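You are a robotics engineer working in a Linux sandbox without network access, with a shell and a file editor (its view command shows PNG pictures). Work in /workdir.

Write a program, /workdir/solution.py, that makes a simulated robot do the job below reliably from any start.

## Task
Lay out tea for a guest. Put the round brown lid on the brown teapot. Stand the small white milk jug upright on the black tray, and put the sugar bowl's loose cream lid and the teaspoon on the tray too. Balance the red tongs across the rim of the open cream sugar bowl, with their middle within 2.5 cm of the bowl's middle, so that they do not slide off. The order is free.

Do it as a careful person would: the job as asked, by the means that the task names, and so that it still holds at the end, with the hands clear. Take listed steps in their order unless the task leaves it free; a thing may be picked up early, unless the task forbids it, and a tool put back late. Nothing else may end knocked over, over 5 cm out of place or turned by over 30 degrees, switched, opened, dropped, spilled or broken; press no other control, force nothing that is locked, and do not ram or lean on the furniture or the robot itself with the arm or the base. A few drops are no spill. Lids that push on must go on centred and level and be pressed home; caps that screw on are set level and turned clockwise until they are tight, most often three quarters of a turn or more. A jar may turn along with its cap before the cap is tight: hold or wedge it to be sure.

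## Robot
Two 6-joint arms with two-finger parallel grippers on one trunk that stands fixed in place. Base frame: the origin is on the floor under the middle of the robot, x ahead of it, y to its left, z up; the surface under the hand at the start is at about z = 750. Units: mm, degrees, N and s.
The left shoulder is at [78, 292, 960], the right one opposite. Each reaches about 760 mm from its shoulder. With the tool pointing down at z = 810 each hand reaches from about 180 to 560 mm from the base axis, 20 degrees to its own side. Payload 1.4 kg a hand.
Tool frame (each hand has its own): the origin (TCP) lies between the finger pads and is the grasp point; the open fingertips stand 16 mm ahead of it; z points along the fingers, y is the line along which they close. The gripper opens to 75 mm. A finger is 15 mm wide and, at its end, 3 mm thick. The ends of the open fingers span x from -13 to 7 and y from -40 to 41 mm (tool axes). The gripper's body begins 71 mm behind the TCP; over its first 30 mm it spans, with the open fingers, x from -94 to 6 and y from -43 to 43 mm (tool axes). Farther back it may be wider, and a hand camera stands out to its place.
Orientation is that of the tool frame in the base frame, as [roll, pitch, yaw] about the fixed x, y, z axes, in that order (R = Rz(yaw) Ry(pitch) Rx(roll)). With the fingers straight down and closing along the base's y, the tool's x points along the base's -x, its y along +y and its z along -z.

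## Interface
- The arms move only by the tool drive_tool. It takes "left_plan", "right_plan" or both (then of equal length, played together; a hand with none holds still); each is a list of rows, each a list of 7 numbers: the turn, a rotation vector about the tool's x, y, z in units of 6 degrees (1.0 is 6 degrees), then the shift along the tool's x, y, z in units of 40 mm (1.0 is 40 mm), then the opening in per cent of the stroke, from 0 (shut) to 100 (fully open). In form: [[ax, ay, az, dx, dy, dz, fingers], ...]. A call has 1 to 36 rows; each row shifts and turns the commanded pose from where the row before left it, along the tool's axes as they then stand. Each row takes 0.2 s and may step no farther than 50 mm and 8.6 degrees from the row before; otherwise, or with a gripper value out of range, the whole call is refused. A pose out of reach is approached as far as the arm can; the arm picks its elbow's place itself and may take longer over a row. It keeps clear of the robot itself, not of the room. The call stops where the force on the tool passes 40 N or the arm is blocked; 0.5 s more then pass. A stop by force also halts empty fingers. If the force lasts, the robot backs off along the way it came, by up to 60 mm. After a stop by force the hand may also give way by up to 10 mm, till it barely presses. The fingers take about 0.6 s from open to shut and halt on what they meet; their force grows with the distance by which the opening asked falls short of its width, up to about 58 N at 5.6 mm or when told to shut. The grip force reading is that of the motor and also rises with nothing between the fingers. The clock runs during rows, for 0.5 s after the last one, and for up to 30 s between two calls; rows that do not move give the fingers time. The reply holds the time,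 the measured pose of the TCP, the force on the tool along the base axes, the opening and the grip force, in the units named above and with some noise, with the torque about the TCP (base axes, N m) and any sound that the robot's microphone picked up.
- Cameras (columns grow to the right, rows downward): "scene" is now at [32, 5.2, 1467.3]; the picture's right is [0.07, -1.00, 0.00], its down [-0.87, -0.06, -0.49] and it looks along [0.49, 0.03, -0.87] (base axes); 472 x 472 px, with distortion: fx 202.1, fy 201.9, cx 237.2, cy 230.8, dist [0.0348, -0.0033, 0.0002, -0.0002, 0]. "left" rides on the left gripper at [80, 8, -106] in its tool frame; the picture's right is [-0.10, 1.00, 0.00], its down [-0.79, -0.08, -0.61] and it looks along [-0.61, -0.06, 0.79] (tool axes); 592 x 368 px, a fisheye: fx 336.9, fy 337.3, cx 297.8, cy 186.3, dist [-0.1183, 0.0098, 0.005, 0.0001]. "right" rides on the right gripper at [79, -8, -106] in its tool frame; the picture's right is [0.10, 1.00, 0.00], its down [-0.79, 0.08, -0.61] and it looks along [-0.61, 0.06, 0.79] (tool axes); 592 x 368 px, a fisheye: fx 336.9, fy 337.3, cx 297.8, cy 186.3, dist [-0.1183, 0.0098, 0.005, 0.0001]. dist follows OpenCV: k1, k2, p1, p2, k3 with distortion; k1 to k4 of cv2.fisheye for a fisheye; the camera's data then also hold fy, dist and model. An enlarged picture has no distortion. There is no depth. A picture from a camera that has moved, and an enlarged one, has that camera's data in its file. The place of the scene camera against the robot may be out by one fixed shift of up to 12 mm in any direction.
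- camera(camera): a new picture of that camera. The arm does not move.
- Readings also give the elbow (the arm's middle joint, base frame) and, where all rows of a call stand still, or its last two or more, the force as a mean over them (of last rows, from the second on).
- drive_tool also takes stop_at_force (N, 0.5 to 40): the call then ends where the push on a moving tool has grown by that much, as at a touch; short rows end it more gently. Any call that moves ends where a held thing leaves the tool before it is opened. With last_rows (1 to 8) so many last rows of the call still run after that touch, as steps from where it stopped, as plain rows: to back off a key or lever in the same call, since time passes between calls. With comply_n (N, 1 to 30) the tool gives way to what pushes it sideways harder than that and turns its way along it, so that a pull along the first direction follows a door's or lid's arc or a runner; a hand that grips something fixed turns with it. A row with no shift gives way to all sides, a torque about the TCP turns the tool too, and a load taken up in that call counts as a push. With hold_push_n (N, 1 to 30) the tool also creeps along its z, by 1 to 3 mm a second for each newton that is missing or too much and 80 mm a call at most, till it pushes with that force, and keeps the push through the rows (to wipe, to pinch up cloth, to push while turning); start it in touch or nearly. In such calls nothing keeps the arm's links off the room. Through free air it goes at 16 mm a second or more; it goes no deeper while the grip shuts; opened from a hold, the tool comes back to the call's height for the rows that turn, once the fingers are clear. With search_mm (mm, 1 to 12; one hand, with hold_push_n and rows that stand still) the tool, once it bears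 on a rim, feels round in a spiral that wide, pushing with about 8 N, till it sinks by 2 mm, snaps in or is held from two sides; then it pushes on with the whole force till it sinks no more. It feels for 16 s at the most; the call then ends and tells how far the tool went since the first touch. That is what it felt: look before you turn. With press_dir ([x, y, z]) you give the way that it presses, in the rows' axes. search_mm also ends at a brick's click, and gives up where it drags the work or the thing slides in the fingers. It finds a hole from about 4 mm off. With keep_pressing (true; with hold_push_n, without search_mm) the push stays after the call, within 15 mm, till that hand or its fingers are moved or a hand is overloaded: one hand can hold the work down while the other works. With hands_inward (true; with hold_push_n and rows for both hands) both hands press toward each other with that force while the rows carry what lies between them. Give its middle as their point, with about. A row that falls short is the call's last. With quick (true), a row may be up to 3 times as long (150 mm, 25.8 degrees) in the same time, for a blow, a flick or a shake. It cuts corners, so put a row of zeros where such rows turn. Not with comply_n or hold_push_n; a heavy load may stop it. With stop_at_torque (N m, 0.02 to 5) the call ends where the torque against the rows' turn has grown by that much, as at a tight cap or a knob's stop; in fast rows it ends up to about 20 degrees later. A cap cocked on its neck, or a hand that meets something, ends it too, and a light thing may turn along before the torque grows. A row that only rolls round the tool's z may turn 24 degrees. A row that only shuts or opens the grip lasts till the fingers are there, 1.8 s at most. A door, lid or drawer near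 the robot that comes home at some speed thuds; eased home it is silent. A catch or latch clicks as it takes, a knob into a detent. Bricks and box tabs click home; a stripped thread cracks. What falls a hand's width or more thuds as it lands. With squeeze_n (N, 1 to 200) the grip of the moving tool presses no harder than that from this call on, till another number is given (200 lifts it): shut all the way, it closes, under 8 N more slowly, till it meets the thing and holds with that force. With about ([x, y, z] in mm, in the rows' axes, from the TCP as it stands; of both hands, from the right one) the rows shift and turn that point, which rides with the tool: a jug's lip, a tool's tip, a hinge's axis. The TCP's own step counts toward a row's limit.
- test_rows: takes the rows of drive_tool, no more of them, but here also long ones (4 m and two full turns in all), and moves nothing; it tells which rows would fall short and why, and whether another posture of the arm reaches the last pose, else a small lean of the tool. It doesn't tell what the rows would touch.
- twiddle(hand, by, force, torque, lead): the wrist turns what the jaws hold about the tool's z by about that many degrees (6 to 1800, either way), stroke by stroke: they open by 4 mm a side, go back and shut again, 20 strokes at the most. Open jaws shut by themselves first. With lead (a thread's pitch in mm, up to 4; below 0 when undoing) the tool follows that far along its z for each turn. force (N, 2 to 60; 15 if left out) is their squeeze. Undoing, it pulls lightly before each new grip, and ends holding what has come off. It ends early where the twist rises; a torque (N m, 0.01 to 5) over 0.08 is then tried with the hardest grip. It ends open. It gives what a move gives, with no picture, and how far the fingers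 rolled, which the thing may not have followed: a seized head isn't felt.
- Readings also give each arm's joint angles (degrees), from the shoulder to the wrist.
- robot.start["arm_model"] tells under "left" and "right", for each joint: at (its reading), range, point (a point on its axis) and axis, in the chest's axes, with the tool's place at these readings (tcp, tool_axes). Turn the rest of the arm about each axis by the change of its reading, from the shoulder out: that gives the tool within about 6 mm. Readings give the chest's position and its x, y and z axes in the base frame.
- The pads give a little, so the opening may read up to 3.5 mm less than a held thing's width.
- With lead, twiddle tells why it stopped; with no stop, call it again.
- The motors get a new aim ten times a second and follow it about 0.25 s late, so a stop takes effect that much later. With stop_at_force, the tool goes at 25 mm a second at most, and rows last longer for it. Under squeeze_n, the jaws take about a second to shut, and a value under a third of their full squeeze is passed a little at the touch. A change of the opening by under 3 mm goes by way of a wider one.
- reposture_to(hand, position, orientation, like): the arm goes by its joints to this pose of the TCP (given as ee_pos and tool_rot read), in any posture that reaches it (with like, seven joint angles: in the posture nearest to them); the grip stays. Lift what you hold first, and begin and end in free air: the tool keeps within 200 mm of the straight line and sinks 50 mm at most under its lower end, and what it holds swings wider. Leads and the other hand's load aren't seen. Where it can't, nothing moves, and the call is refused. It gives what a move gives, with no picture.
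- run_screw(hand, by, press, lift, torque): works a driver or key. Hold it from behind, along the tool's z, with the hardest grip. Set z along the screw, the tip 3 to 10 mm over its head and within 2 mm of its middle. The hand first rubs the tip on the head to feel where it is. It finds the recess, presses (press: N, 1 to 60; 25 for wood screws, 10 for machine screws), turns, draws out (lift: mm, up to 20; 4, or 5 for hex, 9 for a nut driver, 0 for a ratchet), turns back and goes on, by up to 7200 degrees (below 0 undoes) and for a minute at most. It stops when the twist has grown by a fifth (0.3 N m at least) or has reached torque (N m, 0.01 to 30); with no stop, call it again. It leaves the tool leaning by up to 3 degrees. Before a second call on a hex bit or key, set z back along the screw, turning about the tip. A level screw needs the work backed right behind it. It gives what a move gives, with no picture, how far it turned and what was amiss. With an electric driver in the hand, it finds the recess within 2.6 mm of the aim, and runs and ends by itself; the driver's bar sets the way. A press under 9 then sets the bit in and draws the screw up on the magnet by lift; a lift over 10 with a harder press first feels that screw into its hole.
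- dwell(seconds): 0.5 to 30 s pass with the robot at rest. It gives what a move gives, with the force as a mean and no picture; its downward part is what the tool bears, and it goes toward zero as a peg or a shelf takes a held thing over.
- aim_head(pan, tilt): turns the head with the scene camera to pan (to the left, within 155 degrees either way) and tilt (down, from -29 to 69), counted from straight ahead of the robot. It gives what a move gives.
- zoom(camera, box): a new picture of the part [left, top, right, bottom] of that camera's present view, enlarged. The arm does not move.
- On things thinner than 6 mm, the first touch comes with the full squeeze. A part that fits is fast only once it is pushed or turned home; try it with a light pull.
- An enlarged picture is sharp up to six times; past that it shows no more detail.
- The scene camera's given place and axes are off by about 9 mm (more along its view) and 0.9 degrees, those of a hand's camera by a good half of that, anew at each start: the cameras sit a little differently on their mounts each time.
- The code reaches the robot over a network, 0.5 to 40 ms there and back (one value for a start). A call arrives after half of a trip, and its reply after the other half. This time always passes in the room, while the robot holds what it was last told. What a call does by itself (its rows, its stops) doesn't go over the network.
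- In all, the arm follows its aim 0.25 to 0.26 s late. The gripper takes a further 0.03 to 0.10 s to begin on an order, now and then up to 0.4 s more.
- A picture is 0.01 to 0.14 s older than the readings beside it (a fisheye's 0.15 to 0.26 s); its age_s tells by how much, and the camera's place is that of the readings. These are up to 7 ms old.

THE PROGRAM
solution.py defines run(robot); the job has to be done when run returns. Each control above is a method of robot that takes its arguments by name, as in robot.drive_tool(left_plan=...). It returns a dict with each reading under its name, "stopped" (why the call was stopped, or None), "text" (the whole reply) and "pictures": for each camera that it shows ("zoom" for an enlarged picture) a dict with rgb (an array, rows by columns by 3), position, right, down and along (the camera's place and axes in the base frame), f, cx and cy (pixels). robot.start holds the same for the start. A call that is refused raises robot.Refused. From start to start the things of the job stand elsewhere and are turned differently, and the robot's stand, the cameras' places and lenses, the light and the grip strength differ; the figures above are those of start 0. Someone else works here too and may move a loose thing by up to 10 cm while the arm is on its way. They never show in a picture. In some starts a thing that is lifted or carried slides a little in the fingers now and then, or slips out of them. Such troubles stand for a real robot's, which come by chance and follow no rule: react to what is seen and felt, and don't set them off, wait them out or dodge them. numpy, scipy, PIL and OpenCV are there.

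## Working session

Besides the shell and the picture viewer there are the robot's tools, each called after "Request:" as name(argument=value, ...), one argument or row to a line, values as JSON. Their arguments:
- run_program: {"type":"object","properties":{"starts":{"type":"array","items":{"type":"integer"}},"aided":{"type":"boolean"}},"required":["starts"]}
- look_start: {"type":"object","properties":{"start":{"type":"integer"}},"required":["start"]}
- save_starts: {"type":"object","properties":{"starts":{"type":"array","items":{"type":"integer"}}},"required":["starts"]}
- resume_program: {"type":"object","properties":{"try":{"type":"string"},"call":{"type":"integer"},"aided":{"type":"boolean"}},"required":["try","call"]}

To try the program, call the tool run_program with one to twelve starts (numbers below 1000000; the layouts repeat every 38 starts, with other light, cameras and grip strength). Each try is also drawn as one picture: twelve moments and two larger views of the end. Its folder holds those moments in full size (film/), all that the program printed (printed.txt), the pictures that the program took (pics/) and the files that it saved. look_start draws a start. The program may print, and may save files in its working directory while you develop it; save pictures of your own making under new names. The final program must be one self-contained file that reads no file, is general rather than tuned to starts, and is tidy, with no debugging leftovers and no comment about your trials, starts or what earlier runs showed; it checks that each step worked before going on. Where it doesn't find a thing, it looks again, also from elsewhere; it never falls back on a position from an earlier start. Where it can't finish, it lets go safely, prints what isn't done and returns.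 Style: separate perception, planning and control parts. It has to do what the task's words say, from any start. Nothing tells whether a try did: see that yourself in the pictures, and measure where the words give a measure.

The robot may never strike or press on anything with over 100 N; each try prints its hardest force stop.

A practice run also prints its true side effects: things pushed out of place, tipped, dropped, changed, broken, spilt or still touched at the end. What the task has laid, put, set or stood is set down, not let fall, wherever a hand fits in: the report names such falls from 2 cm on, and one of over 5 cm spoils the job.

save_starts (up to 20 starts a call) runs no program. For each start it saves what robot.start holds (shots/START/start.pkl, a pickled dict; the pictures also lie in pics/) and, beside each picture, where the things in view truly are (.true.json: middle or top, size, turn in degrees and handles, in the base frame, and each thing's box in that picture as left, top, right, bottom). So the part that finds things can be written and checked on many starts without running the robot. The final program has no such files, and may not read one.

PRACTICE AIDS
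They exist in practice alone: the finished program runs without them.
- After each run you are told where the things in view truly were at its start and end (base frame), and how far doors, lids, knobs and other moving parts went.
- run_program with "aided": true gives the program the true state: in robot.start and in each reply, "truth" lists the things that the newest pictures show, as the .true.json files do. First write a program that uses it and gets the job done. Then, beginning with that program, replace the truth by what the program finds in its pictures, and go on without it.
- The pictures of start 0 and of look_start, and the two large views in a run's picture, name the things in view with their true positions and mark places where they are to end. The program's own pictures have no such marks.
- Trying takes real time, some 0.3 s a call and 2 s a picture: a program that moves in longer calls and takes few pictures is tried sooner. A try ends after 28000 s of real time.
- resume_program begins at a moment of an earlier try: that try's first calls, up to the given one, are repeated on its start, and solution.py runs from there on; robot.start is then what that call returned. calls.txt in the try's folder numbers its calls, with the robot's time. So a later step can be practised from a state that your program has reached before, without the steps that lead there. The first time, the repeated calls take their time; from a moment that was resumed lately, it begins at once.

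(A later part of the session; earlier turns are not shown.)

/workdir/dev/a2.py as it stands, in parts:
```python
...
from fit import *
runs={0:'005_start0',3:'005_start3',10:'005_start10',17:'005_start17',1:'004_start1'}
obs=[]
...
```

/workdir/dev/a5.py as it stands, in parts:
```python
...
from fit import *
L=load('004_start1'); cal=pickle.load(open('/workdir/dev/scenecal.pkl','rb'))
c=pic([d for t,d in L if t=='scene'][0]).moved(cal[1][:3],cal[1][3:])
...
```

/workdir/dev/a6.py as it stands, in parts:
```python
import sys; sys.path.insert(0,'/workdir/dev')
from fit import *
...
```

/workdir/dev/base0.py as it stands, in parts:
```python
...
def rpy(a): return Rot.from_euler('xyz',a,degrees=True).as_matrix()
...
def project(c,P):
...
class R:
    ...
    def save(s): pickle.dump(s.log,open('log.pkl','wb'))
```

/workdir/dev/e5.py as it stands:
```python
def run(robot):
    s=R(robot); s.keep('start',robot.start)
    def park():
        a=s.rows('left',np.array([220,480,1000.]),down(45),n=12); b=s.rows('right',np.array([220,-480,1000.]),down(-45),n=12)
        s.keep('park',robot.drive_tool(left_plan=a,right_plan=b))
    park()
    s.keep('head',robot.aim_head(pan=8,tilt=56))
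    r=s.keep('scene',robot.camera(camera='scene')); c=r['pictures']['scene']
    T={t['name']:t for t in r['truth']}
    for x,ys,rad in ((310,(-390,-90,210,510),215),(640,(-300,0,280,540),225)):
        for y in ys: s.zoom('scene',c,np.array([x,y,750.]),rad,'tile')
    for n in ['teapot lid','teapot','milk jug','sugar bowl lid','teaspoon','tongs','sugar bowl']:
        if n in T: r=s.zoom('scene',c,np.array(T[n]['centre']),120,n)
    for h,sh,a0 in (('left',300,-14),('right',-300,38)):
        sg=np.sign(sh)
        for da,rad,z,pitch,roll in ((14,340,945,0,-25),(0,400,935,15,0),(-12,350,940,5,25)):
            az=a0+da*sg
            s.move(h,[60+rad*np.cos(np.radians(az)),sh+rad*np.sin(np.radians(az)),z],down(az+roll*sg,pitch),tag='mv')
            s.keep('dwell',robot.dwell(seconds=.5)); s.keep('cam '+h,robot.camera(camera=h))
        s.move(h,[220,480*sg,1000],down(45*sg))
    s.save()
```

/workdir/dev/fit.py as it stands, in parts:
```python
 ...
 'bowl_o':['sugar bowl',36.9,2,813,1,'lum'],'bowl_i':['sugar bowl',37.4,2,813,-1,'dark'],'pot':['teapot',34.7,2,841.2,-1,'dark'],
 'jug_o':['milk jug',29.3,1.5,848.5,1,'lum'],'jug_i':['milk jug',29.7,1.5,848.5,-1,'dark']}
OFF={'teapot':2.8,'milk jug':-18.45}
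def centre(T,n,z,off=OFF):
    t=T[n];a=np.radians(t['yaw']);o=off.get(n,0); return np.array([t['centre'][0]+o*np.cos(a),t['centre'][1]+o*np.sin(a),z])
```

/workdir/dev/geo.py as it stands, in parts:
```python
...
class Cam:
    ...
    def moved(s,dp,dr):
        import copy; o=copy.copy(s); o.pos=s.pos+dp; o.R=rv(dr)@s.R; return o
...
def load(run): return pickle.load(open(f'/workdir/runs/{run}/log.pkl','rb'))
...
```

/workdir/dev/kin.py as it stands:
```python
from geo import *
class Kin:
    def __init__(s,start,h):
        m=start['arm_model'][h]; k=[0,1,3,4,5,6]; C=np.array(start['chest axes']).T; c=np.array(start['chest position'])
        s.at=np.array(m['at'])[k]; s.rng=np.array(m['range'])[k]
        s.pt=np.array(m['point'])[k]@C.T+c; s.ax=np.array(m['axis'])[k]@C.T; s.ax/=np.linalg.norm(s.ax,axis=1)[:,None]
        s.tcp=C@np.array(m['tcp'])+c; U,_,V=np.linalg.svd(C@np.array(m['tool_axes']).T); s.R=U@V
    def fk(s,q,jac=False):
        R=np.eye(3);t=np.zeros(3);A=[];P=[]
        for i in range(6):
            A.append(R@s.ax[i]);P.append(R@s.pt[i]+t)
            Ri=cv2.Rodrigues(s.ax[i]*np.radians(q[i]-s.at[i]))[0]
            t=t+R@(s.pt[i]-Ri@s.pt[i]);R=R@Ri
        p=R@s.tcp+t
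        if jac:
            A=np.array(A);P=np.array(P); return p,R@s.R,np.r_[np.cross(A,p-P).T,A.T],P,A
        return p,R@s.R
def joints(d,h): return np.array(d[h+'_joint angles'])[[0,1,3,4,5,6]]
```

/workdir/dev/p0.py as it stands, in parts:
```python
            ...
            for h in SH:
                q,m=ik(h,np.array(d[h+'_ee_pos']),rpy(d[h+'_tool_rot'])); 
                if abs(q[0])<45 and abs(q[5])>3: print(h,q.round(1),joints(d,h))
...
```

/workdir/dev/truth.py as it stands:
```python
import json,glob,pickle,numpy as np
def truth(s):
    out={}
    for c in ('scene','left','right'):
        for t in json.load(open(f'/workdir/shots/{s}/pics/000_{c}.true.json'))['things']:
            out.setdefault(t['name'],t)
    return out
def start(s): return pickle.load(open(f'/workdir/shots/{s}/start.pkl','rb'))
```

View /workdir/v/a.png

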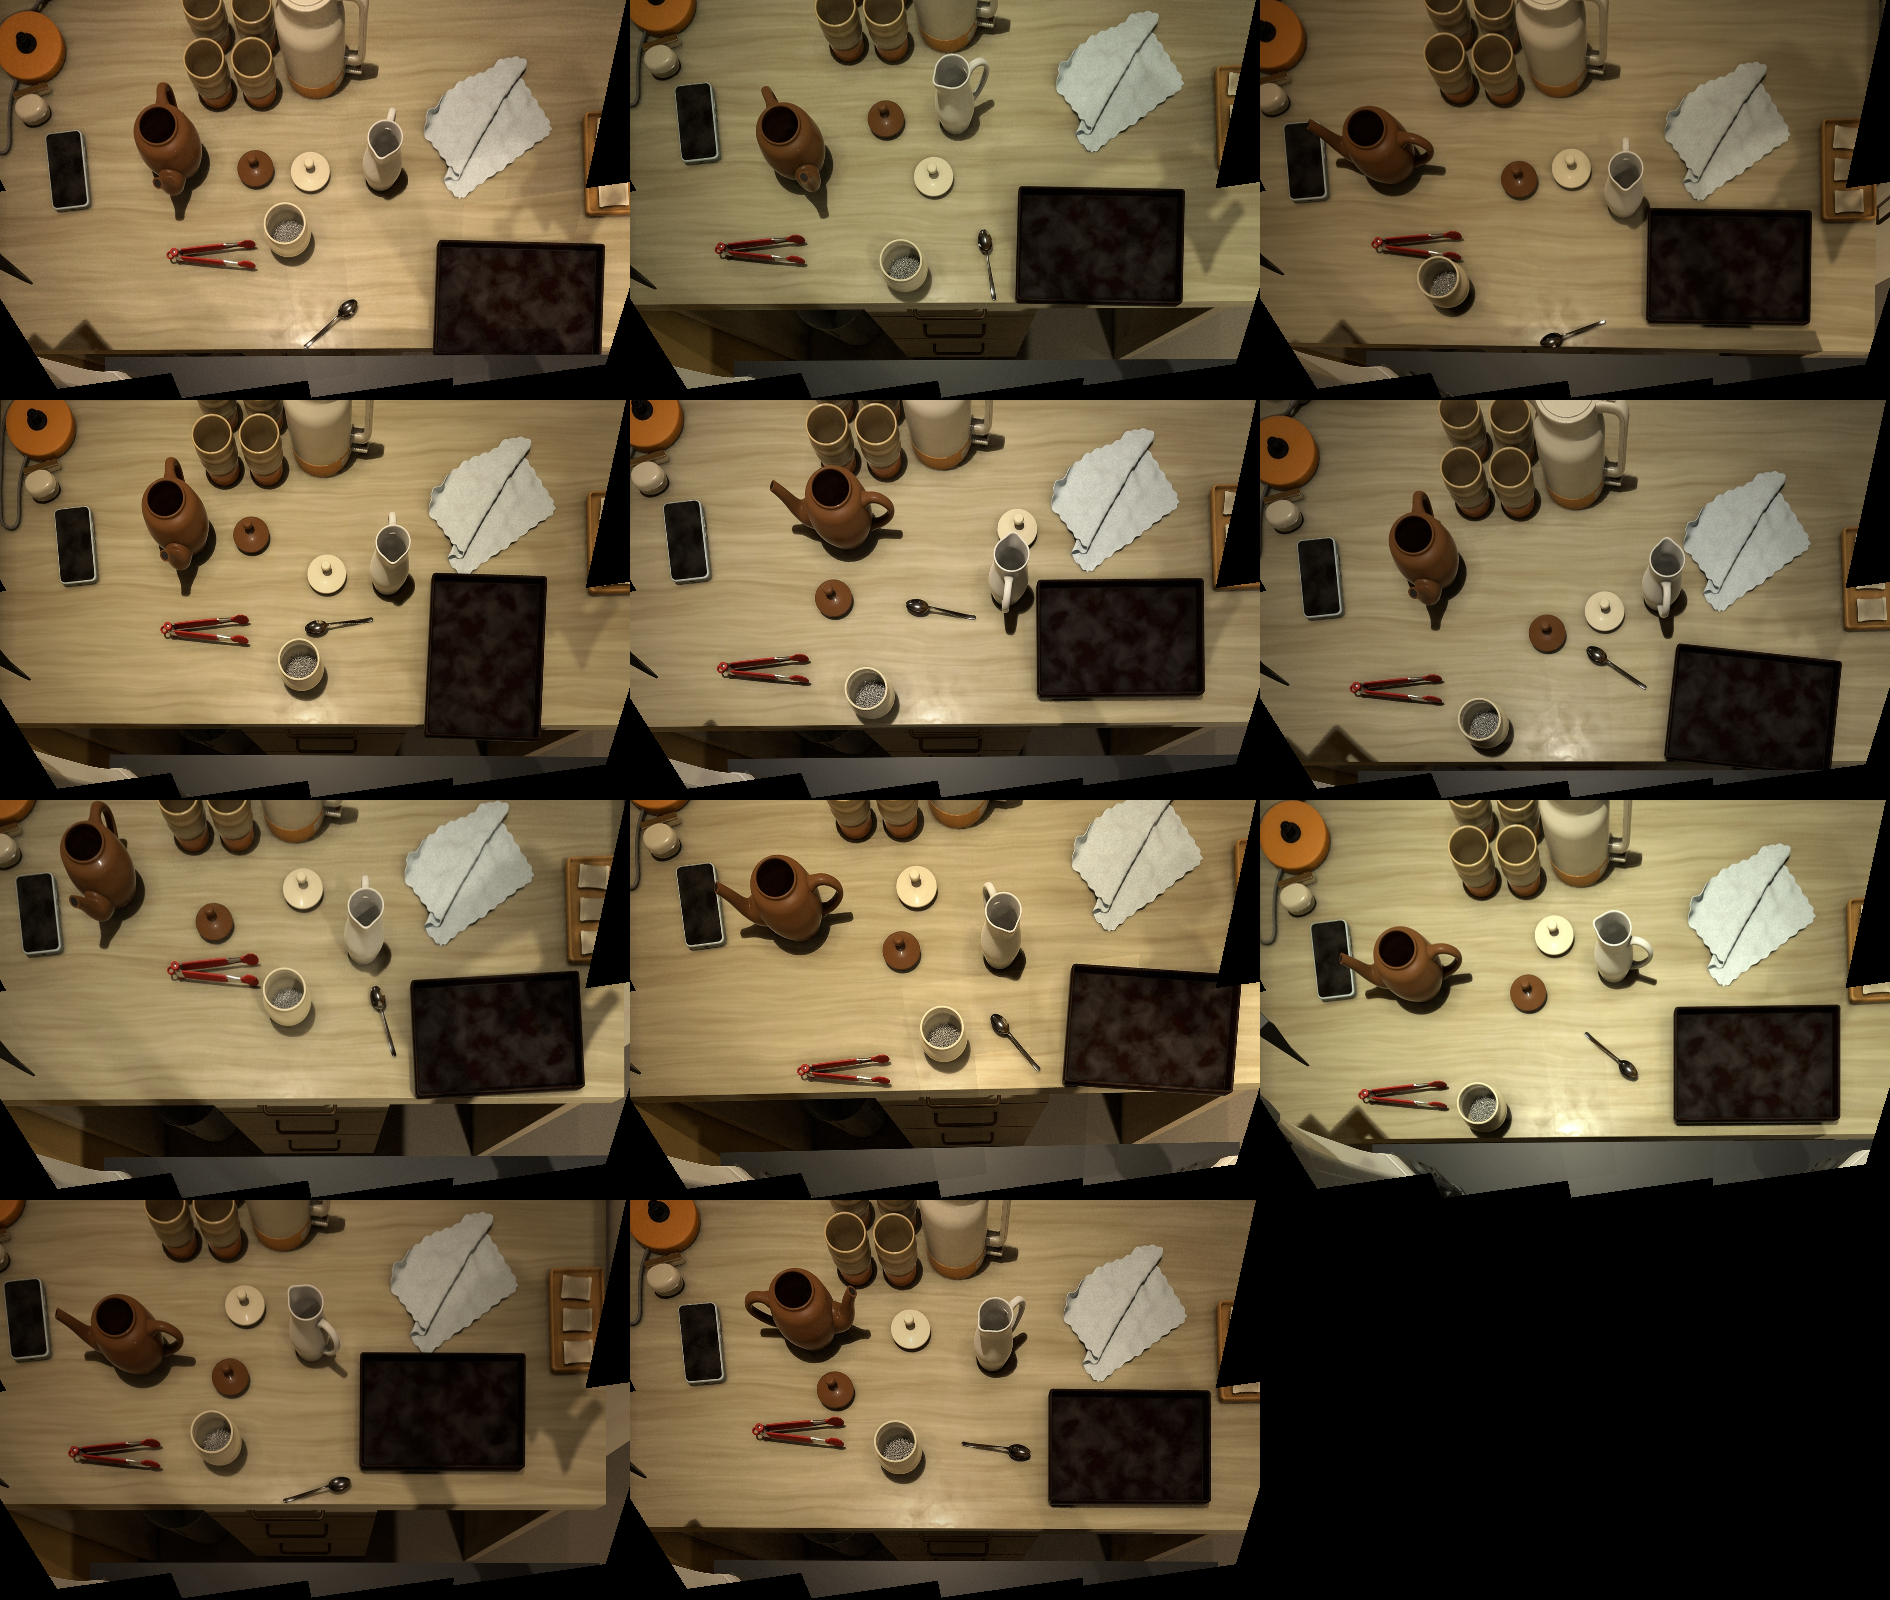

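```bash
cd /workdir; cat > dev/a7.py <<'EOF'
import sys; sys.path.insert(0,'/workdir/dev')
from fit import *
cal=pickle.load(open('/workdir/dev/scenecal.pkl','rb'))
def plane(cam,O,ex,ey,xr,yr,mm=.4,st=20):
    X,Y=np.meshgrid(np.arange(*xr,mm),np.arange(yr[1],yr[0],-mm)); uv=cam.project(O+X[...,None]*ex+Y[...,None]*ey).astype(np.float32)
    im=cv2.remap(cam.rgb,uv[...,0],uv[...,1],cv2.INTER_LINEAR)
    for x in range(xr[0],xr[1],st): cv2.line(im,(int((x-xr[0])/mm),0),(int((x-xr[0])/mm),9999),(0,200,0) if x else (0,0,255),1); cv2.putText(im,str(x),(int((x-xr[0])/mm)+2,12),0,.35,(255,255,255))
    for y in range(yr[0],yr[1],st): cv2.line(im,(0,int((yr[1]-y)/mm)),(9999,int((yr[1]-y)/mm)),(0,200,0) if y else (0,0,255),1); cv2.putText(im,str(y),(2,int((yr[1]-y)/mm)-2),0,.35,(255,255,255))
    return im
ims=[]
def get(s,run,n):
    T=truth(s); a=np.radians(T[n]['yaw']); cam=pic([d for t,d in load(run) if t==n][0]).moved(cal[s][:3],cal[s][3:])
    return cam,T,np.array([np.cos(a),np.sin(a),0]),np.array([-np.sin(a),np.cos(a),0])
for s,run,n,z in ((17,'005_start17','tongs',765),(1,'004_start1','tongs',765),(17,'005_start17','teaspoon',759),(10,'005_start10','teaspoon',759),(10,'005_start10','milk jug',848.5)):
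    cam,T,ex,ey=get(s,run,n); ims.append(plane(cam,centre(T,n,z),ex,ey,(-120,120),(-60,60)))
cam,T,ex,ey=get(1,'004_start1','teapot'); ims.append(plane(cam,centre(T,'teapot',750),ex,UP,(-120,120),(0,120)))
save('a',ims,2)
# fingertips in the start pictures
for h in('left','right'):
    P=[]
    for s in range(38):
        d=start(s); cam=Cam(d['pictures'][h]); R=rpy(d[h+'_tool_rot']); p=np.array(d[h+'_ee_pos'])
        g=cv2.resize(cv2.GaussianBlur(cam.rgb.mean(2).astype(np.float32),(0,0),.6),None,fx=4,fy=4,interpolation=cv2.INTER_CUBIC); row=[]
        for side in(-1,1):
            u=(cam.project(p+R@[6,side*39,16])*4).astype(int); W=g[u[1]-100:u[1]+160,u[0]-110:u[0]+110]
            m=W<(np.percentile(W,80)+np.percentile(W,8))/2; n,lab=cv2.connectedComponents(m.astype(np.uint8)); k=np.bincount(lab[-1][lab[-1]>0]).argmax()
            ys,xs=np.nonzero(lab==k); top=ys<ys.min()+6
            uv=(np.array([xs[top].mean()+u[0]-110,ys.min()+u[1]-100])+.5)/4-.5
            r=R.T@cam.ray(uv)[0]; o=R.T@(cam.pos-p); row+=list((o+r*(16-o[2])/r[2])[:2]) if ys.min()>0 else [np.nan]*2
        P.append(row)
    P=np.array(P); ok=np.abs(P[:,0]-P[:,2])<2; print(h,ok.sum(),np.median(P[ok],0),P[ok].mean(0),P[ok].std(0),'gap',(P[ok,3]-P[ok,1]).mean(),(P[ok,3]-P[ok,1]).std(),'dx',(P[ok,2]-P[ok,0]).mean(),(P[ok,2]-P[ok,0]).std(),o, R.T@cam.R)
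EOF
python3 dev/a7.py
```

```text
left 28 [  5.49 -39.26   5.61  40.17] [  6.06 -39.69   6.23  39.48] [3.41 3.38 3.41 4.44] gap 79.17569807862462 4.7140502596553935 dx 0.17016523370813477 0.5577067991289887 [  79.07    7.45 -106.36] [[-0.1  -0.79 -0.61]
 [ 1.   -0.08 -0.06]
 [ 0.   -0.61  0.79]]
right 5 [  5.55 -37.6    5.66  37.33] [  4.81 -41.     5.1   38.32] [4.47 5.62 4.75 1.75] gap 79.31895890741174 7.022137812370694 dx 0.29136737849094346 0.8814558349307815 [  79.25   -7.91 -106.86] [[ 0.1  -0.79 -0.61]
 [ 1.    0.08  0.06]
 [-0.   -0.61  0.79]]
```

View /workdir/v/a.png

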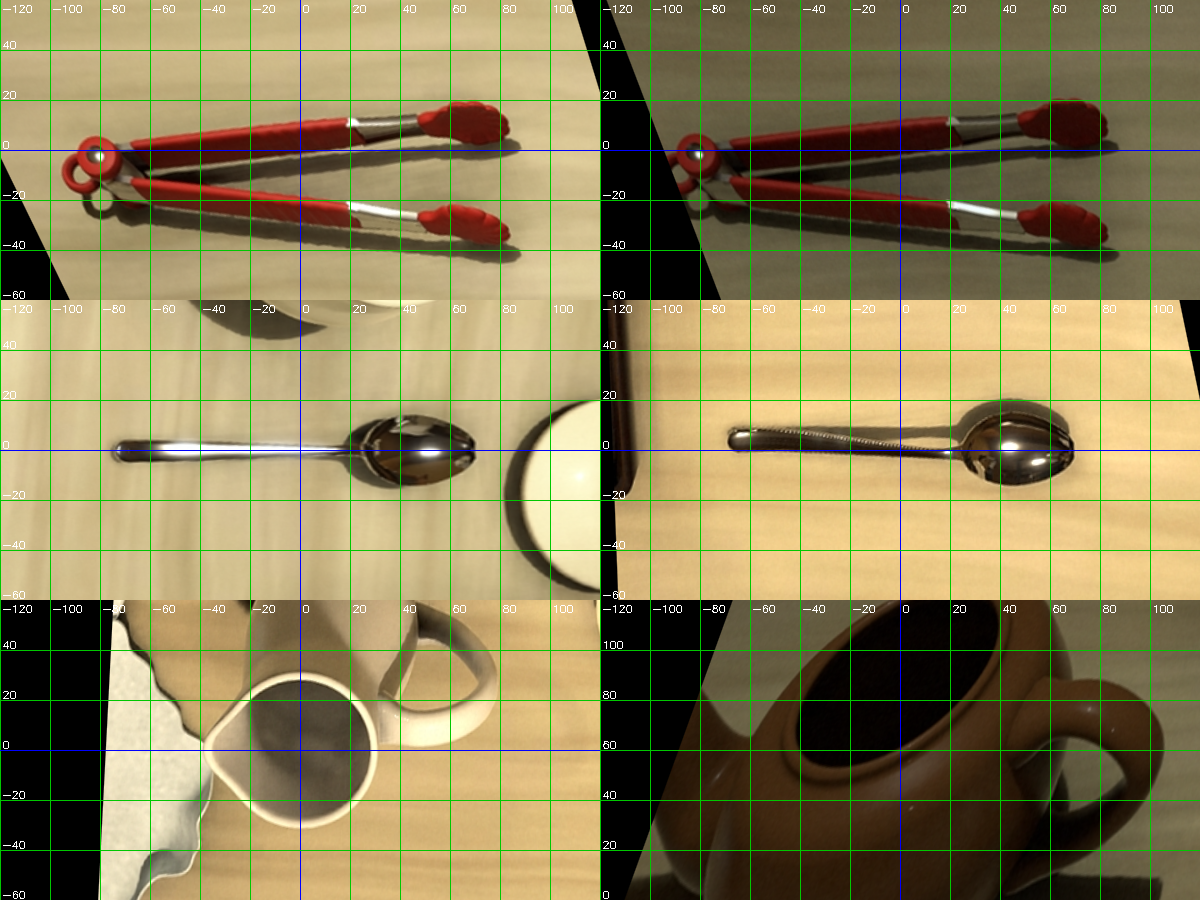

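```bash
cd /workdir; ls; ls dev runs; wc -l dev/*.py; cat dev/geo.py; cat dev/p0.py; cat dev/base0.py
```

```text
__pycache__
dev
pics
runs
shots
solution.py
start0
v
dev:
a1.py
a2.py
a3.py
a4.py
a5.py
a6.py
a7.py
base0.py
e1.py
e2.py
e3.py
e4.py
e5.py
fit.py
geo.py
handcal.pkl
handobs.pkl
kin.py
p0.py
scenecal.pkl
truth.py

runs:
002_start1
004_start1
005_start0
005_start10
005_start17
005_start3
006_start10
007_start10
008_start10
009_start45
009_start49
009_start51
009_start53
009_start57
009_start65
009_start69
009_start70
009_start71
009_start72
009_start73
009_start74
   15 dev/a1.py
   40 dev/a2.py
   58 dev/a3.py
   43 dev/a4.py
   22 dev/a5.py
   10 dev/a6.py
   31 dev/a7.py
   44 dev/base0.py
   32 dev/e1.py
   27 dev/e2.py
   27 dev/e3.py
   32 dev/e4.py
   21 dev/e5.py
   35 dev/fit.py
   61 dev/geo.py
   18 dev/kin.py
   31 dev/p0.py
    8 dev/truth.py
  555 total
import numpy as np, cv2, pickle, json
from scipy.spatial.transform import Rotation as Rot
from scipy.optimize import least_squares
from scipy.ndimage import map_coordinates
UP=np.array([0,0,1.])
def rpy(a): return Rot.from_euler('xyz',a,degrees=True).as_matrix()
def rv(v): return Rot.from_rotvec(np.radians(v)).as_matrix()
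def torv(R): return np.degrees(Rot.from_matrix(R).as_rotvec())
class Cam:
    def __init__(s,p):
        s.p=p; s.rgb=p['rgb']; s.pos=np.array(p['position'],float)
        U,_,V=np.linalg.svd(np.c_[p['right'],p['down'],p['along']]); s.R=U@V
        s.f=p['f']; s.fy=p.get('fy',p['f']); s.c=np.array([p['cx'],p['cy']]); s.k=p.get('dist'); s.fish=p.get('model')=='fisheye'
    def moved(s,dp,dr):
        import copy; o=copy.copy(s); o.pos=s.pos+dp; o.R=rv(dr)@s.R; return o
    def project(s,P):
        Q=(np.asarray(P,float)-s.pos)@s.R; x,y,z=Q[...,0],Q[...,1],Q[...,2]; k=s.k
        if s.fish:
            r=np.hypot(x,y);t=np.arctan2(r,z)
            q=t*(1+k[0]*t**2+k[1]*t**4+k[2]*t**6+k[3]*t**8)/np.maximum(r,1e-9);u,v=x*q,y*q
        else:
            u,v=x/z,y/z
            if k is not None:
                r2=u*u+v*v;q=1+k[0]*r2+k[1]*r2*r2+k[4]*r2**3
                u,v=u*q+2*k[2]*u*v+k[3]*(r2+2*u*u),v*q+k[2]*(r2+2*v*v)+2*k[3]*u*v
        return np.stack([s.c[0]+s.f*u,s.c[1]+s.fy*v],-1)
    def ray(s,uv):
        uv=np.atleast_2d(np.asarray(uv,float)); n=(uv-s.c)/[s.f,s.fy]
        if s.fish:
            rd=np.linalg.norm(n,axis=1); t=rd.copy(); k=s.k
            for _ in range(30): t=rd/(1+k[0]*t**2+k[1]*t**4+k[2]*t**6+k[3]*t**8)
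            d=np.c_[n*(np.sin(t)/np.maximum(rd,1e-9))[:,None],np.cos(t)]
        else:
            if s.k is not None: n=cv2.undistortPoints(n[:,None],np.eye(3),np.array(s.k))[:,0]
            d=np.c_[n,np.ones(len(n))]; d/=np.linalg.norm(d,axis=1)[:,None]
        return d@s.R.T
    def onplane(s,uv,z):
        d=s.ray(uv); return s.pos+d*((z-s.pos[2])/d[:,2])[:,None]
    def ortho(s,x0,x1,y0,y1,z,mm=1.):
        X,Y=np.meshgrid(np.arange(x1,x0,-mm),np.arange(y1,y0,-mm),indexing='ij')
        P=np.stack([X,Y,np.full_like(X,z,dtype=float)],-1); uv=s.project(P).astype(np.float32)
        ok=(uv[...,0]>=0)&(uv[...,0]<s.rgb.shape[1]-1)&(uv[...,1]>=0)&(uv[...,1]<s.rgb.shape[0]-1)&((P-s.pos)@s.R[:,2]>0)
        return cv2.remap(s.rgb,uv[...,0],uv[...,1],cv2.INTER_LINEAR)*ok[...,None],ok
def torus(cam,C,R0,a,phi,az=None,side=1):
    az=a if az is None else az
    rad=np.c_[np.cos(phi),np.sin(phi),0*phi]; P=C+R0*rad
    for _ in range(2):
        v=P-cam.pos; nr=-v[:,2]*side*np.sign(-v[:,2]); nz=(v*rad).sum(1)*side*np.sign(-v[:,2])
        q=np.sqrt((a*nr)**2+(az*nz)**2)+1e-9
        P=C+R0*rad+(a*a*nr/q)[:,None]*rad+(az*az*nz/q)[:,None]*UP
    return P
def load(run): return pickle.load(open(f'/workdir/runs/{run}/log.pkl','rb'))
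def pic(d): return Cam(next(iter(d['pictures'].values())))
def draw(im,uv,s=1,col=(0,255,0)):
    for u in np.atleast_2d(uv):
        if np.all(np.abs(u)<1e4): cv2.circle(im,tuple(np.round(((u+.5)*s-.5)*16).astype(int)),14,col,-1,cv2.LINE_AA,4)
def save(name,ims,n):
    ims=list(ims); h=max(i.shape[0] for i in ims); w=max(i.shape[1] for i in ims)
    ims=[np.pad(i,((0,h-i.shape[0]),(0,w-i.shape[1]),(0,0))) for i in ims]
    ims+=[ims[0]*0]*(-len(ims)%n)
    cv2.imwrite('/workdir/v/'+name+'.png',np.vstack([np.hstack(ims[i:i+n]) for i in range(0,len(ims),n)])[:,:,::-1])
import sys; sys.path.insert(0,'/workdir/dev')
from fit import *
SH={'left':np.array([60,300,960.]),'right':np.array([60,-300,960.])}
def down(yaw,pitch):
    yaw,pitch=np.broadcast_arrays(np.radians(yaw),np.radians(pitch)); cy,sy,cp,sp=np.cos(yaw),np.sin(yaw),np.cos(pitch),np.sin(pitch)
    return np.stack([np.stack([-cp*cy,-cp*sy,-sp],-1),np.stack([-sy,cy,0*cy],-1),np.stack([sp*cy,sp*sy,-cp],-1)],-1)
def ik(h,p,R):
    W=p-R@np.array([44,0,166.3])-SH[h]; az=np.arctan2(W[...,1],W[...,0]); c,s=np.cos(az),np.sin(az)
    rad=np.stack([c,s,0*c],-1); lat=np.stack([-s,c,0*c],-1); z=R[...,2]
    pitch=np.arctan2((z*rad).sum(-1),-z[...,2]); side=np.arcsin((z*lat).sum(-1))
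    fwd=np.cos(pitch)[...,None]*rad+np.sin(pitch)[...,None]*UP
    roll=np.arctan2(-(R[...,1]*fwd).sum(-1),-(R[...,0]*fwd).sum(-1))
    r=np.hypot(W[...,0],W[...,1])-20-74*np.sin(pitch); hh=W[...,2]+74*np.cos(pitch); d=np.hypot(r,hh)
    a,b=264,np.hypot(245,60)
    bend=np.arccos(np.clip((d*d-a*a-b*b)/(2*a*b),-1,1))
    q2=np.arctan2(r,hh)-np.arctan2(b*np.sin(bend),a+b*np.cos(bend)); q3=bend+np.arctan2(60,245)
    q4=np.pi-pitch-q2-q3
    return np.degrees(np.stack([az,q2,q3,q4,side,roll],-1)),a+b-d
if __name__=='__main__':
    L=load('005_start3')
    for t,d in L:
        if t=='mv':
            for h in SH:
                q,m=ik(h,np.array(d[h+'_ee_pos']),rpy(d[h+'_tool_rot'])); 
                if abs(q[0])<45 and abs(q[5])>3: print(h,q.round(1),joints(d,h))
    for pitch in range(0,75,5):
        o=[]
        for z in (765,790,835,875,900,930):
            r=np.arange(150,800.); p=SH['left']*[1,1,0]+np.c_[r,0*r,0*r+z]; q,m=ik('left',p,down(0*r,pitch))
            ok=(m>5)&(np.abs(q[:,3])<85)&(q[:,2]<170); o.append('%d-%d'%(r[ok].min(),r[ok].max()))
        print(pitch,o)
import numpy as np, cv2, pickle, time
from scipy.spatial.transform import Rotation as Rot
def rpy(a): return Rot.from_euler('xyz',a,degrees=True).as_matrix()
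def down(yaw=0,pitch=0):
    return Rot.from_euler('z',yaw,degrees=True).as_matrix()@Rot.from_euler('y',-pitch,degrees=True).as_matrix()@np.diag([-1.,1,-1])
def project(c,P):
    P=np.atleast_2d(P)-c['position']
    x,y,z=P@c['right'],P@c['down'],P@c['along']
    if c.get('model')=='fisheye':
        r=np.hypot(x,y);t=np.arctan2(r,z);k=c['dist']
        s=t*(1+k[0]*t**2+k[1]*t**4+k[2]*t**6+k[3]*t**8)/np.maximum(r,1e-9);u,v=x*s,y*s
    else:
        u,v=x/z,y/z
        if c.get('dist') is not None:
            k=c['dist'];r2=u*u+v*v;s=1+k[0]*r2+k[1]*r2*r2+k[4]*r2**3
            u,v=u*s+2*k[2]*u*v+k[3]*(r2+2*u*u),v*s+k[2]*(r2+2*v*v)+2*k[3]*u*v
    return np.c_[c['cx']+c['f']*u,c['cy']+c.get('fy',c['f'])*v]
class R:
    def __init__(s,robot):
        s.r=robot; s.last=robot.start; s.log=[]
        s.cmd={h:(np.array(robot.start[h+'_ee_pos']),rpy(robot.start[h+'_tool_rot'])) for h in('left','right')}
        s.g={h:robot.start[h+'_finger_gap']/.75 for h in s.cmd}
    def rows(s,h,p,Rm,g=None,step=40,n=None):
        p0,R0=s.cmd[h]; rv=Rot.from_matrix(R0.T@Rm).as_rotvec()
        n=n or int(max(1,np.ceil(np.linalg.norm(p-p0)/step),np.ceil(np.degrees(np.linalg.norm(rv))/7)))
        if g is not None: s.g[h]=g
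        out=[];Rc=R0
        for i in range(n):
            out.append([*map(float,np.degrees(rv)/n/6),*map(float,Rc.T@(p-p0)/n/40),float(s.g[h])]); Rc=Rc@Rot.from_rotvec(rv/n).as_matrix()
        s.cmd[h]=(np.array(p,float),Rm)
        return out
    def move(s,h,p,Rm,g=None,step=40,tag='',**kw):
        r=s.r.drive_tool(**{h+'_plan':s.rows(h,np.array(p,float),Rm,g,step)},**kw); s.last=r
        e=np.array(r[h+'_ee_pos'])-p; er=np.degrees(Rot.from_matrix(rpy(r[h+'_tool_rot'])@Rm.T).as_rotvec())
        open("out.txt","a").write(" ".join(map(str,(tag,h,'t',r['time_s'],'cmd',np.round(p,1),'err',e.round(1),er.round(1),'F',r[h+'_wrist_force'],'q',r[h+'_joint angles'],r['stopped'],list(r["pictures"]))))+"\n")
        s.keep(tag,r); return r
    def keep(s,tag,r):
        d={k:v for k,v in r.items() if k!='pictures'}; d['pictures']={k:dict(v) for k,v in r.get('pictures',{}).items()}
        s.log.append((tag,d)); return r
    def zoom(s,cam,c,P,rad,tag):
        u=project(c,P)[0]; w=rad*c['f']/np.linalg.norm(P-c['position'])
        H,W=c['rgb'].shape[:2]; w=min(w,H/2-1); u=np.clip(u,w+.5,[W-w-.5,H-w-.5])
        return s.keep(tag,s.r.zoom(camera=cam,box=[float(u[0]-w),float(u[1]-w),float(u[0]+w),float(u[1]+w)]))
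    def save(s): pickle.dump(s.log,open('log.pkl','wb'))
```

```bash
cd /workdir; cat dev/kin.py; cat dev/fit.py; cat dev/truth.py; cat dev/e5.py; cat dev/a4.py
```

```text
from geo import *
class Kin:
    def __init__(s,start,h):
        m=start['arm_model'][h]; k=[0,1,3,4,5,6]; C=np.array(start['chest axes']).T; c=np.array(start['chest position'])
        s.at=np.array(m['at'])[k]; s.rng=np.array(m['range'])[k]
        s.pt=np.array(m['point'])[k]@C.T+c; s.ax=np.array(m['axis'])[k]@C.T; s.ax/=np.linalg.norm(s.ax,axis=1)[:,None]
        s.tcp=C@np.array(m['tcp'])+c; U,_,V=np.linalg.svd(C@np.array(m['tool_axes']).T); s.R=U@V
    def fk(s,q,jac=False):
        R=np.eye(3);t=np.zeros(3);A=[];P=[]
        for i in range(6):
            A.append(R@s.ax[i]);P.append(R@s.pt[i]+t)
            Ri=cv2.Rodrigues(s.ax[i]*np.radians(q[i]-s.at[i]))[0]
            t=t+R@(s.pt[i]-Ri@s.pt[i]);R=R@Ri
        p=R@s.tcp+t
        if jac:
            A=np.array(A);P=np.array(P); return p,R@s.R,np.r_[np.cross(A,p-P).T,A.T],P,A
        return p,R@s.R
def joints(d,h): return np.array(d[h+'_joint angles'])[[0,1,3,4,5,6]]
from kin import *
from truth import *
from scipy.ndimage import gaussian_filter1d
np.set_printoptions(precision=2,suppress=True,linewidth=160)
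def feat(cam,kind):
    if not hasattr(cam,'F'): cam.F={}
    if kind not in cam.F:
        im=cv2.GaussianBlur(cam.rgb.astype(np.float32),(0,0),0.8)
        cam.F[kind]={'red':lambda:2*np.log((im[...,0]+8)/(im[...,1]+8)),'lum':lambda:np.log(im.mean(2)+20),'dark':lambda:-np.log(im.mean(2)+20)}[kind]()
    return cam.F[kind]
def normals(uv):
    t=np.roll(uv,-1,0)-np.roll(uv,1,0); n=np.c_[t[:,1],-t[:,0]]; n/=np.linalg.norm(n,axis=1)[:,None]+1e-9
    return n*np.sign(((uv-uv.mean(0))*n).sum())
def edges(F,uv,n,w,thr=0.02):
    s=np.arange(-w-1,w+1.01,.5); P=uv[:,None]+s[None,:,None]*n[:,None]
    v=map_coordinates(F,[P[...,1],P[...,0]],order=1,mode='constant',cval=np.nan)
    g=(v[:,:-2]-v[:,2:]); ok=np.isfinite(g).all(1); g=np.nan_to_num(g)
    i=np.argmax(g*np.exp(-.5*(s[1:-1]/w)**2),1); r=np.arange(len(g)); ok&=(i>0)&(i<g.shape[1]-1); i=np.clip(i,1,g.shape[1]-2)
    a,b,c=g[r,i-1],g[r,i],g[r,i+1]; d=np.clip(.5*(a-c)/np.minimum(a-2*b+c,-1e-6),-1,1)
    return uv+(s[1:-1][i]+.5*d)[:,None]*n, ok&(b>thr)
def coarse(F,uv,n,w,clip=.15):
    gy,gx=np.gradient(cv2.GaussianBlur(F,(0,0),1.2)); H,W=F.shape
    d=np.arange(-w,w+1); S=np.zeros((len(d),len(d)))
    for p,m in zip(np.round(uv).astype(int),n):
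        ys=np.clip(p[1]+d,0,H-1);xs=np.clip(p[0]+d,0,W-1)
        S+=np.clip(-(gx[np.ix_(ys,xs)]*m[0]+gy[np.ix_(ys,xs)]*m[1]),-clip/3,clip/3)
    i,j=np.unravel_index(S.argmax(),S.shape); return np.array([d[j],d[i]]),S.max()/len(uv)/(clip/3)
PHI=np.linspace(0,2*np.pi,72,endpoint=False)
# name: thing, R0, a, z, side, feature
RINGS={'tlid':['teapot lid',34.3,2,758.5,1,'red'],'slid':['sugar bowl lid',37.2,2,758,1,'lum'],
 'bowl_o':['sugar bowl',36.9,2,813,1,'lum'],'bowl_i':['sugar bowl',37.4,2,813,-1,'dark'],'pot':['teapot',34.7,2,841.2,-1,'dark'],
 'jug_o':['milk jug',29.3,1.5,848.5,1,'lum'],'jug_i':['milk jug',29.7,1.5,848.5,-1,'dark']}
OFF={'teapot':2.8,'milk jug':-18.45}
def centre(T,n,z,off=OFF):
    t=T[n];a=np.radians(t['yaw']);o=off.get(n,0); return np.array([t['centre'][0]+o*np.cos(a),t['centre'][1]+o*np.sin(a),z])
import json,glob,pickle,numpy as np
def truth(s):
    out={}
    for c in ('scene','left','right'):
        for t in json.load(open(f'/workdir/shots/{s}/pics/000_{c}.true.json'))['things']:
            out.setdefault(t['name'],t)
    return out
def start(s): return pickle.load(open(f'/workdir/shots/{s}/start.pkl','rb'))
def run(robot):
    s=R(robot); s.keep('start',robot.start)
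    def park():
        a=s.rows('left',np.array([220,480,1000.]),down(45),n=12); b=s.rows('right',np.array([220,-480,1000.]),down(-45),n=12)
        s.keep('park',robot.drive_tool(left_plan=a,right_plan=b))
    park()
    s.keep('head',robot.aim_head(pan=8,tilt=56))
    r=s.keep('scene',robot.camera(camera='scene')); c=r['pictures']['scene']
    T={t['name']:t for t in r['truth']}
    for x,ys,rad in ((310,(-390,-90,210,510),215),(640,(-300,0,280,540),225)):
        for y in ys: s.zoom('scene',c,np.array([x,y,750.]),rad,'tile')
    for n in ['teapot lid','teapot','milk jug','sugar bowl lid','teaspoon','tongs','sugar bowl']:
        if n in T: r=s.zoom('scene',c,np.array(T[n]['centre']),120,n)
    for h,sh,a0 in (('left',300,-14),('right',-300,38)):
        sg=np.sign(sh)
        for da,rad,z,pitch,roll in ((14,340,945,0,-25),(0,400,935,15,0),(-12,350,940,5,25)):
            az=a0+da*sg
            s.move(h,[60+rad*np.cos(np.radians(az)),sh+rad*np.sin(np.radians(az)),z],down(az+roll*sg,pitch),tag='mv')
            s.keep('dwell',robot.dwell(seconds=.5)); s.keep('cam '+h,robot.camera(camera=h))
        s.move(h,[220,480*sg,1000],down(45*sg))
    s.save()
import sys,os; sys.path.insert(0,'/workdir/dev')
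from fit import *
from a3 import solve
if not os.path.exists('/workdir/dev/handobs.pkl'):
  out={}
  for s in (0,3,10,17):
    L=load(f'005_start{s}');T=truth(s)
    for h in('left','right'):
        D=[{**L[i-1][1],**d} for i,(t,d) in enumerate(L) if t=='cam '+h][:14]
        mask=cv2.dilate((np.percentile([pic(d).rgb.mean(2) for d in D],90,axis=0)<75).astype(np.uint8),np.ones((5,5)))>0
        out[s,h]=[]
        for d in D:
            cam=pic(d); r=solve(cam,T,mask)
            if r is None: continue
            x,med,sd,n,O=r
            if n>=2 and med<.4 and np.abs(x[3:]).max()<7:
                cam.F={}; out[s,h].append((cam,joints(d,h),np.array(d[h+'_ee_pos']),rpy(d[h+'_tool_rot']),O,x))
  pickle.dump(out,open('/workdir/dev/handobs.pkl','wb'))
out=pickle.load(open('/workdir/dev/handobs.pkl','rb'))
def truecam(K,cam,q,p,R,x,sag):
    _,_,J,P,A=K.fk(q,True)
    # rough gravity torques
    m=[(2,(P[1]+P[2])/2,1.3),(3,(P[2]+P[3])/2,1.),(4,P[4],.5),(6,(P[5]*2+p-44*R[:,0])/3,1.)]
    tau=np.array([sum(np.cross(c-P[j],[0,0,-9.81e-3*w])@A[j] for i,c,w in m if i>j) for j in range(6)])
    dq=np.radians(x[:6]+tau*sag)
    dp=J[:3]@dq; dr=np.degrees(J[3:]@dq)
    R2=rv(dr)@R; pos=p+dp+R2@(R.T@(cam.pos-p)+x[6:9]); Rc=R2@rv(x[9:12])@R.T
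    return cam.moved(pos-cam.pos,torv(Rc)),tau
for usesag in (0,1):
 for (s,h),V in out.items():
    K=Kin(start(s),h);T=truth(s)
    def f(x,full=False):
        o=[]
        for cam,q,p,R,O,_ in V:
            c,tau=truecam(K,cam,q,p,R,x,np.r_[0,x[12:15],x[14],0]*usesag); oo=[]
            for k,e,n,ok in O:
                nm,R0,a,z,side,ft=RINGS[k]; C=centre(T,nm,z)
                oo.append(((c.project(torus(c,C,R0,a,PHI,side=side))-e)*n).sum(1)[ok][::3])
            o.append(np.concatenate(oo))
        if full: return o
        return np.r_[np.concatenate(o),x/np.array([2,2,2,3,3,5,4,4,4,.5,.5,.5,.3,.3,1])]
    r=least_squares(f,np.zeros(15),max_nfev=4); r=least_squares(f,r.x,loss='cauchy',f_scale=.7,max_nfev=15)
    print(s,h,r.x[:6],r.x[6:9],r.x[9:12],r.x[12:],'med',np.array([np.median(np.abs(o)) for o in f(r.x,True)]).round(1))
```

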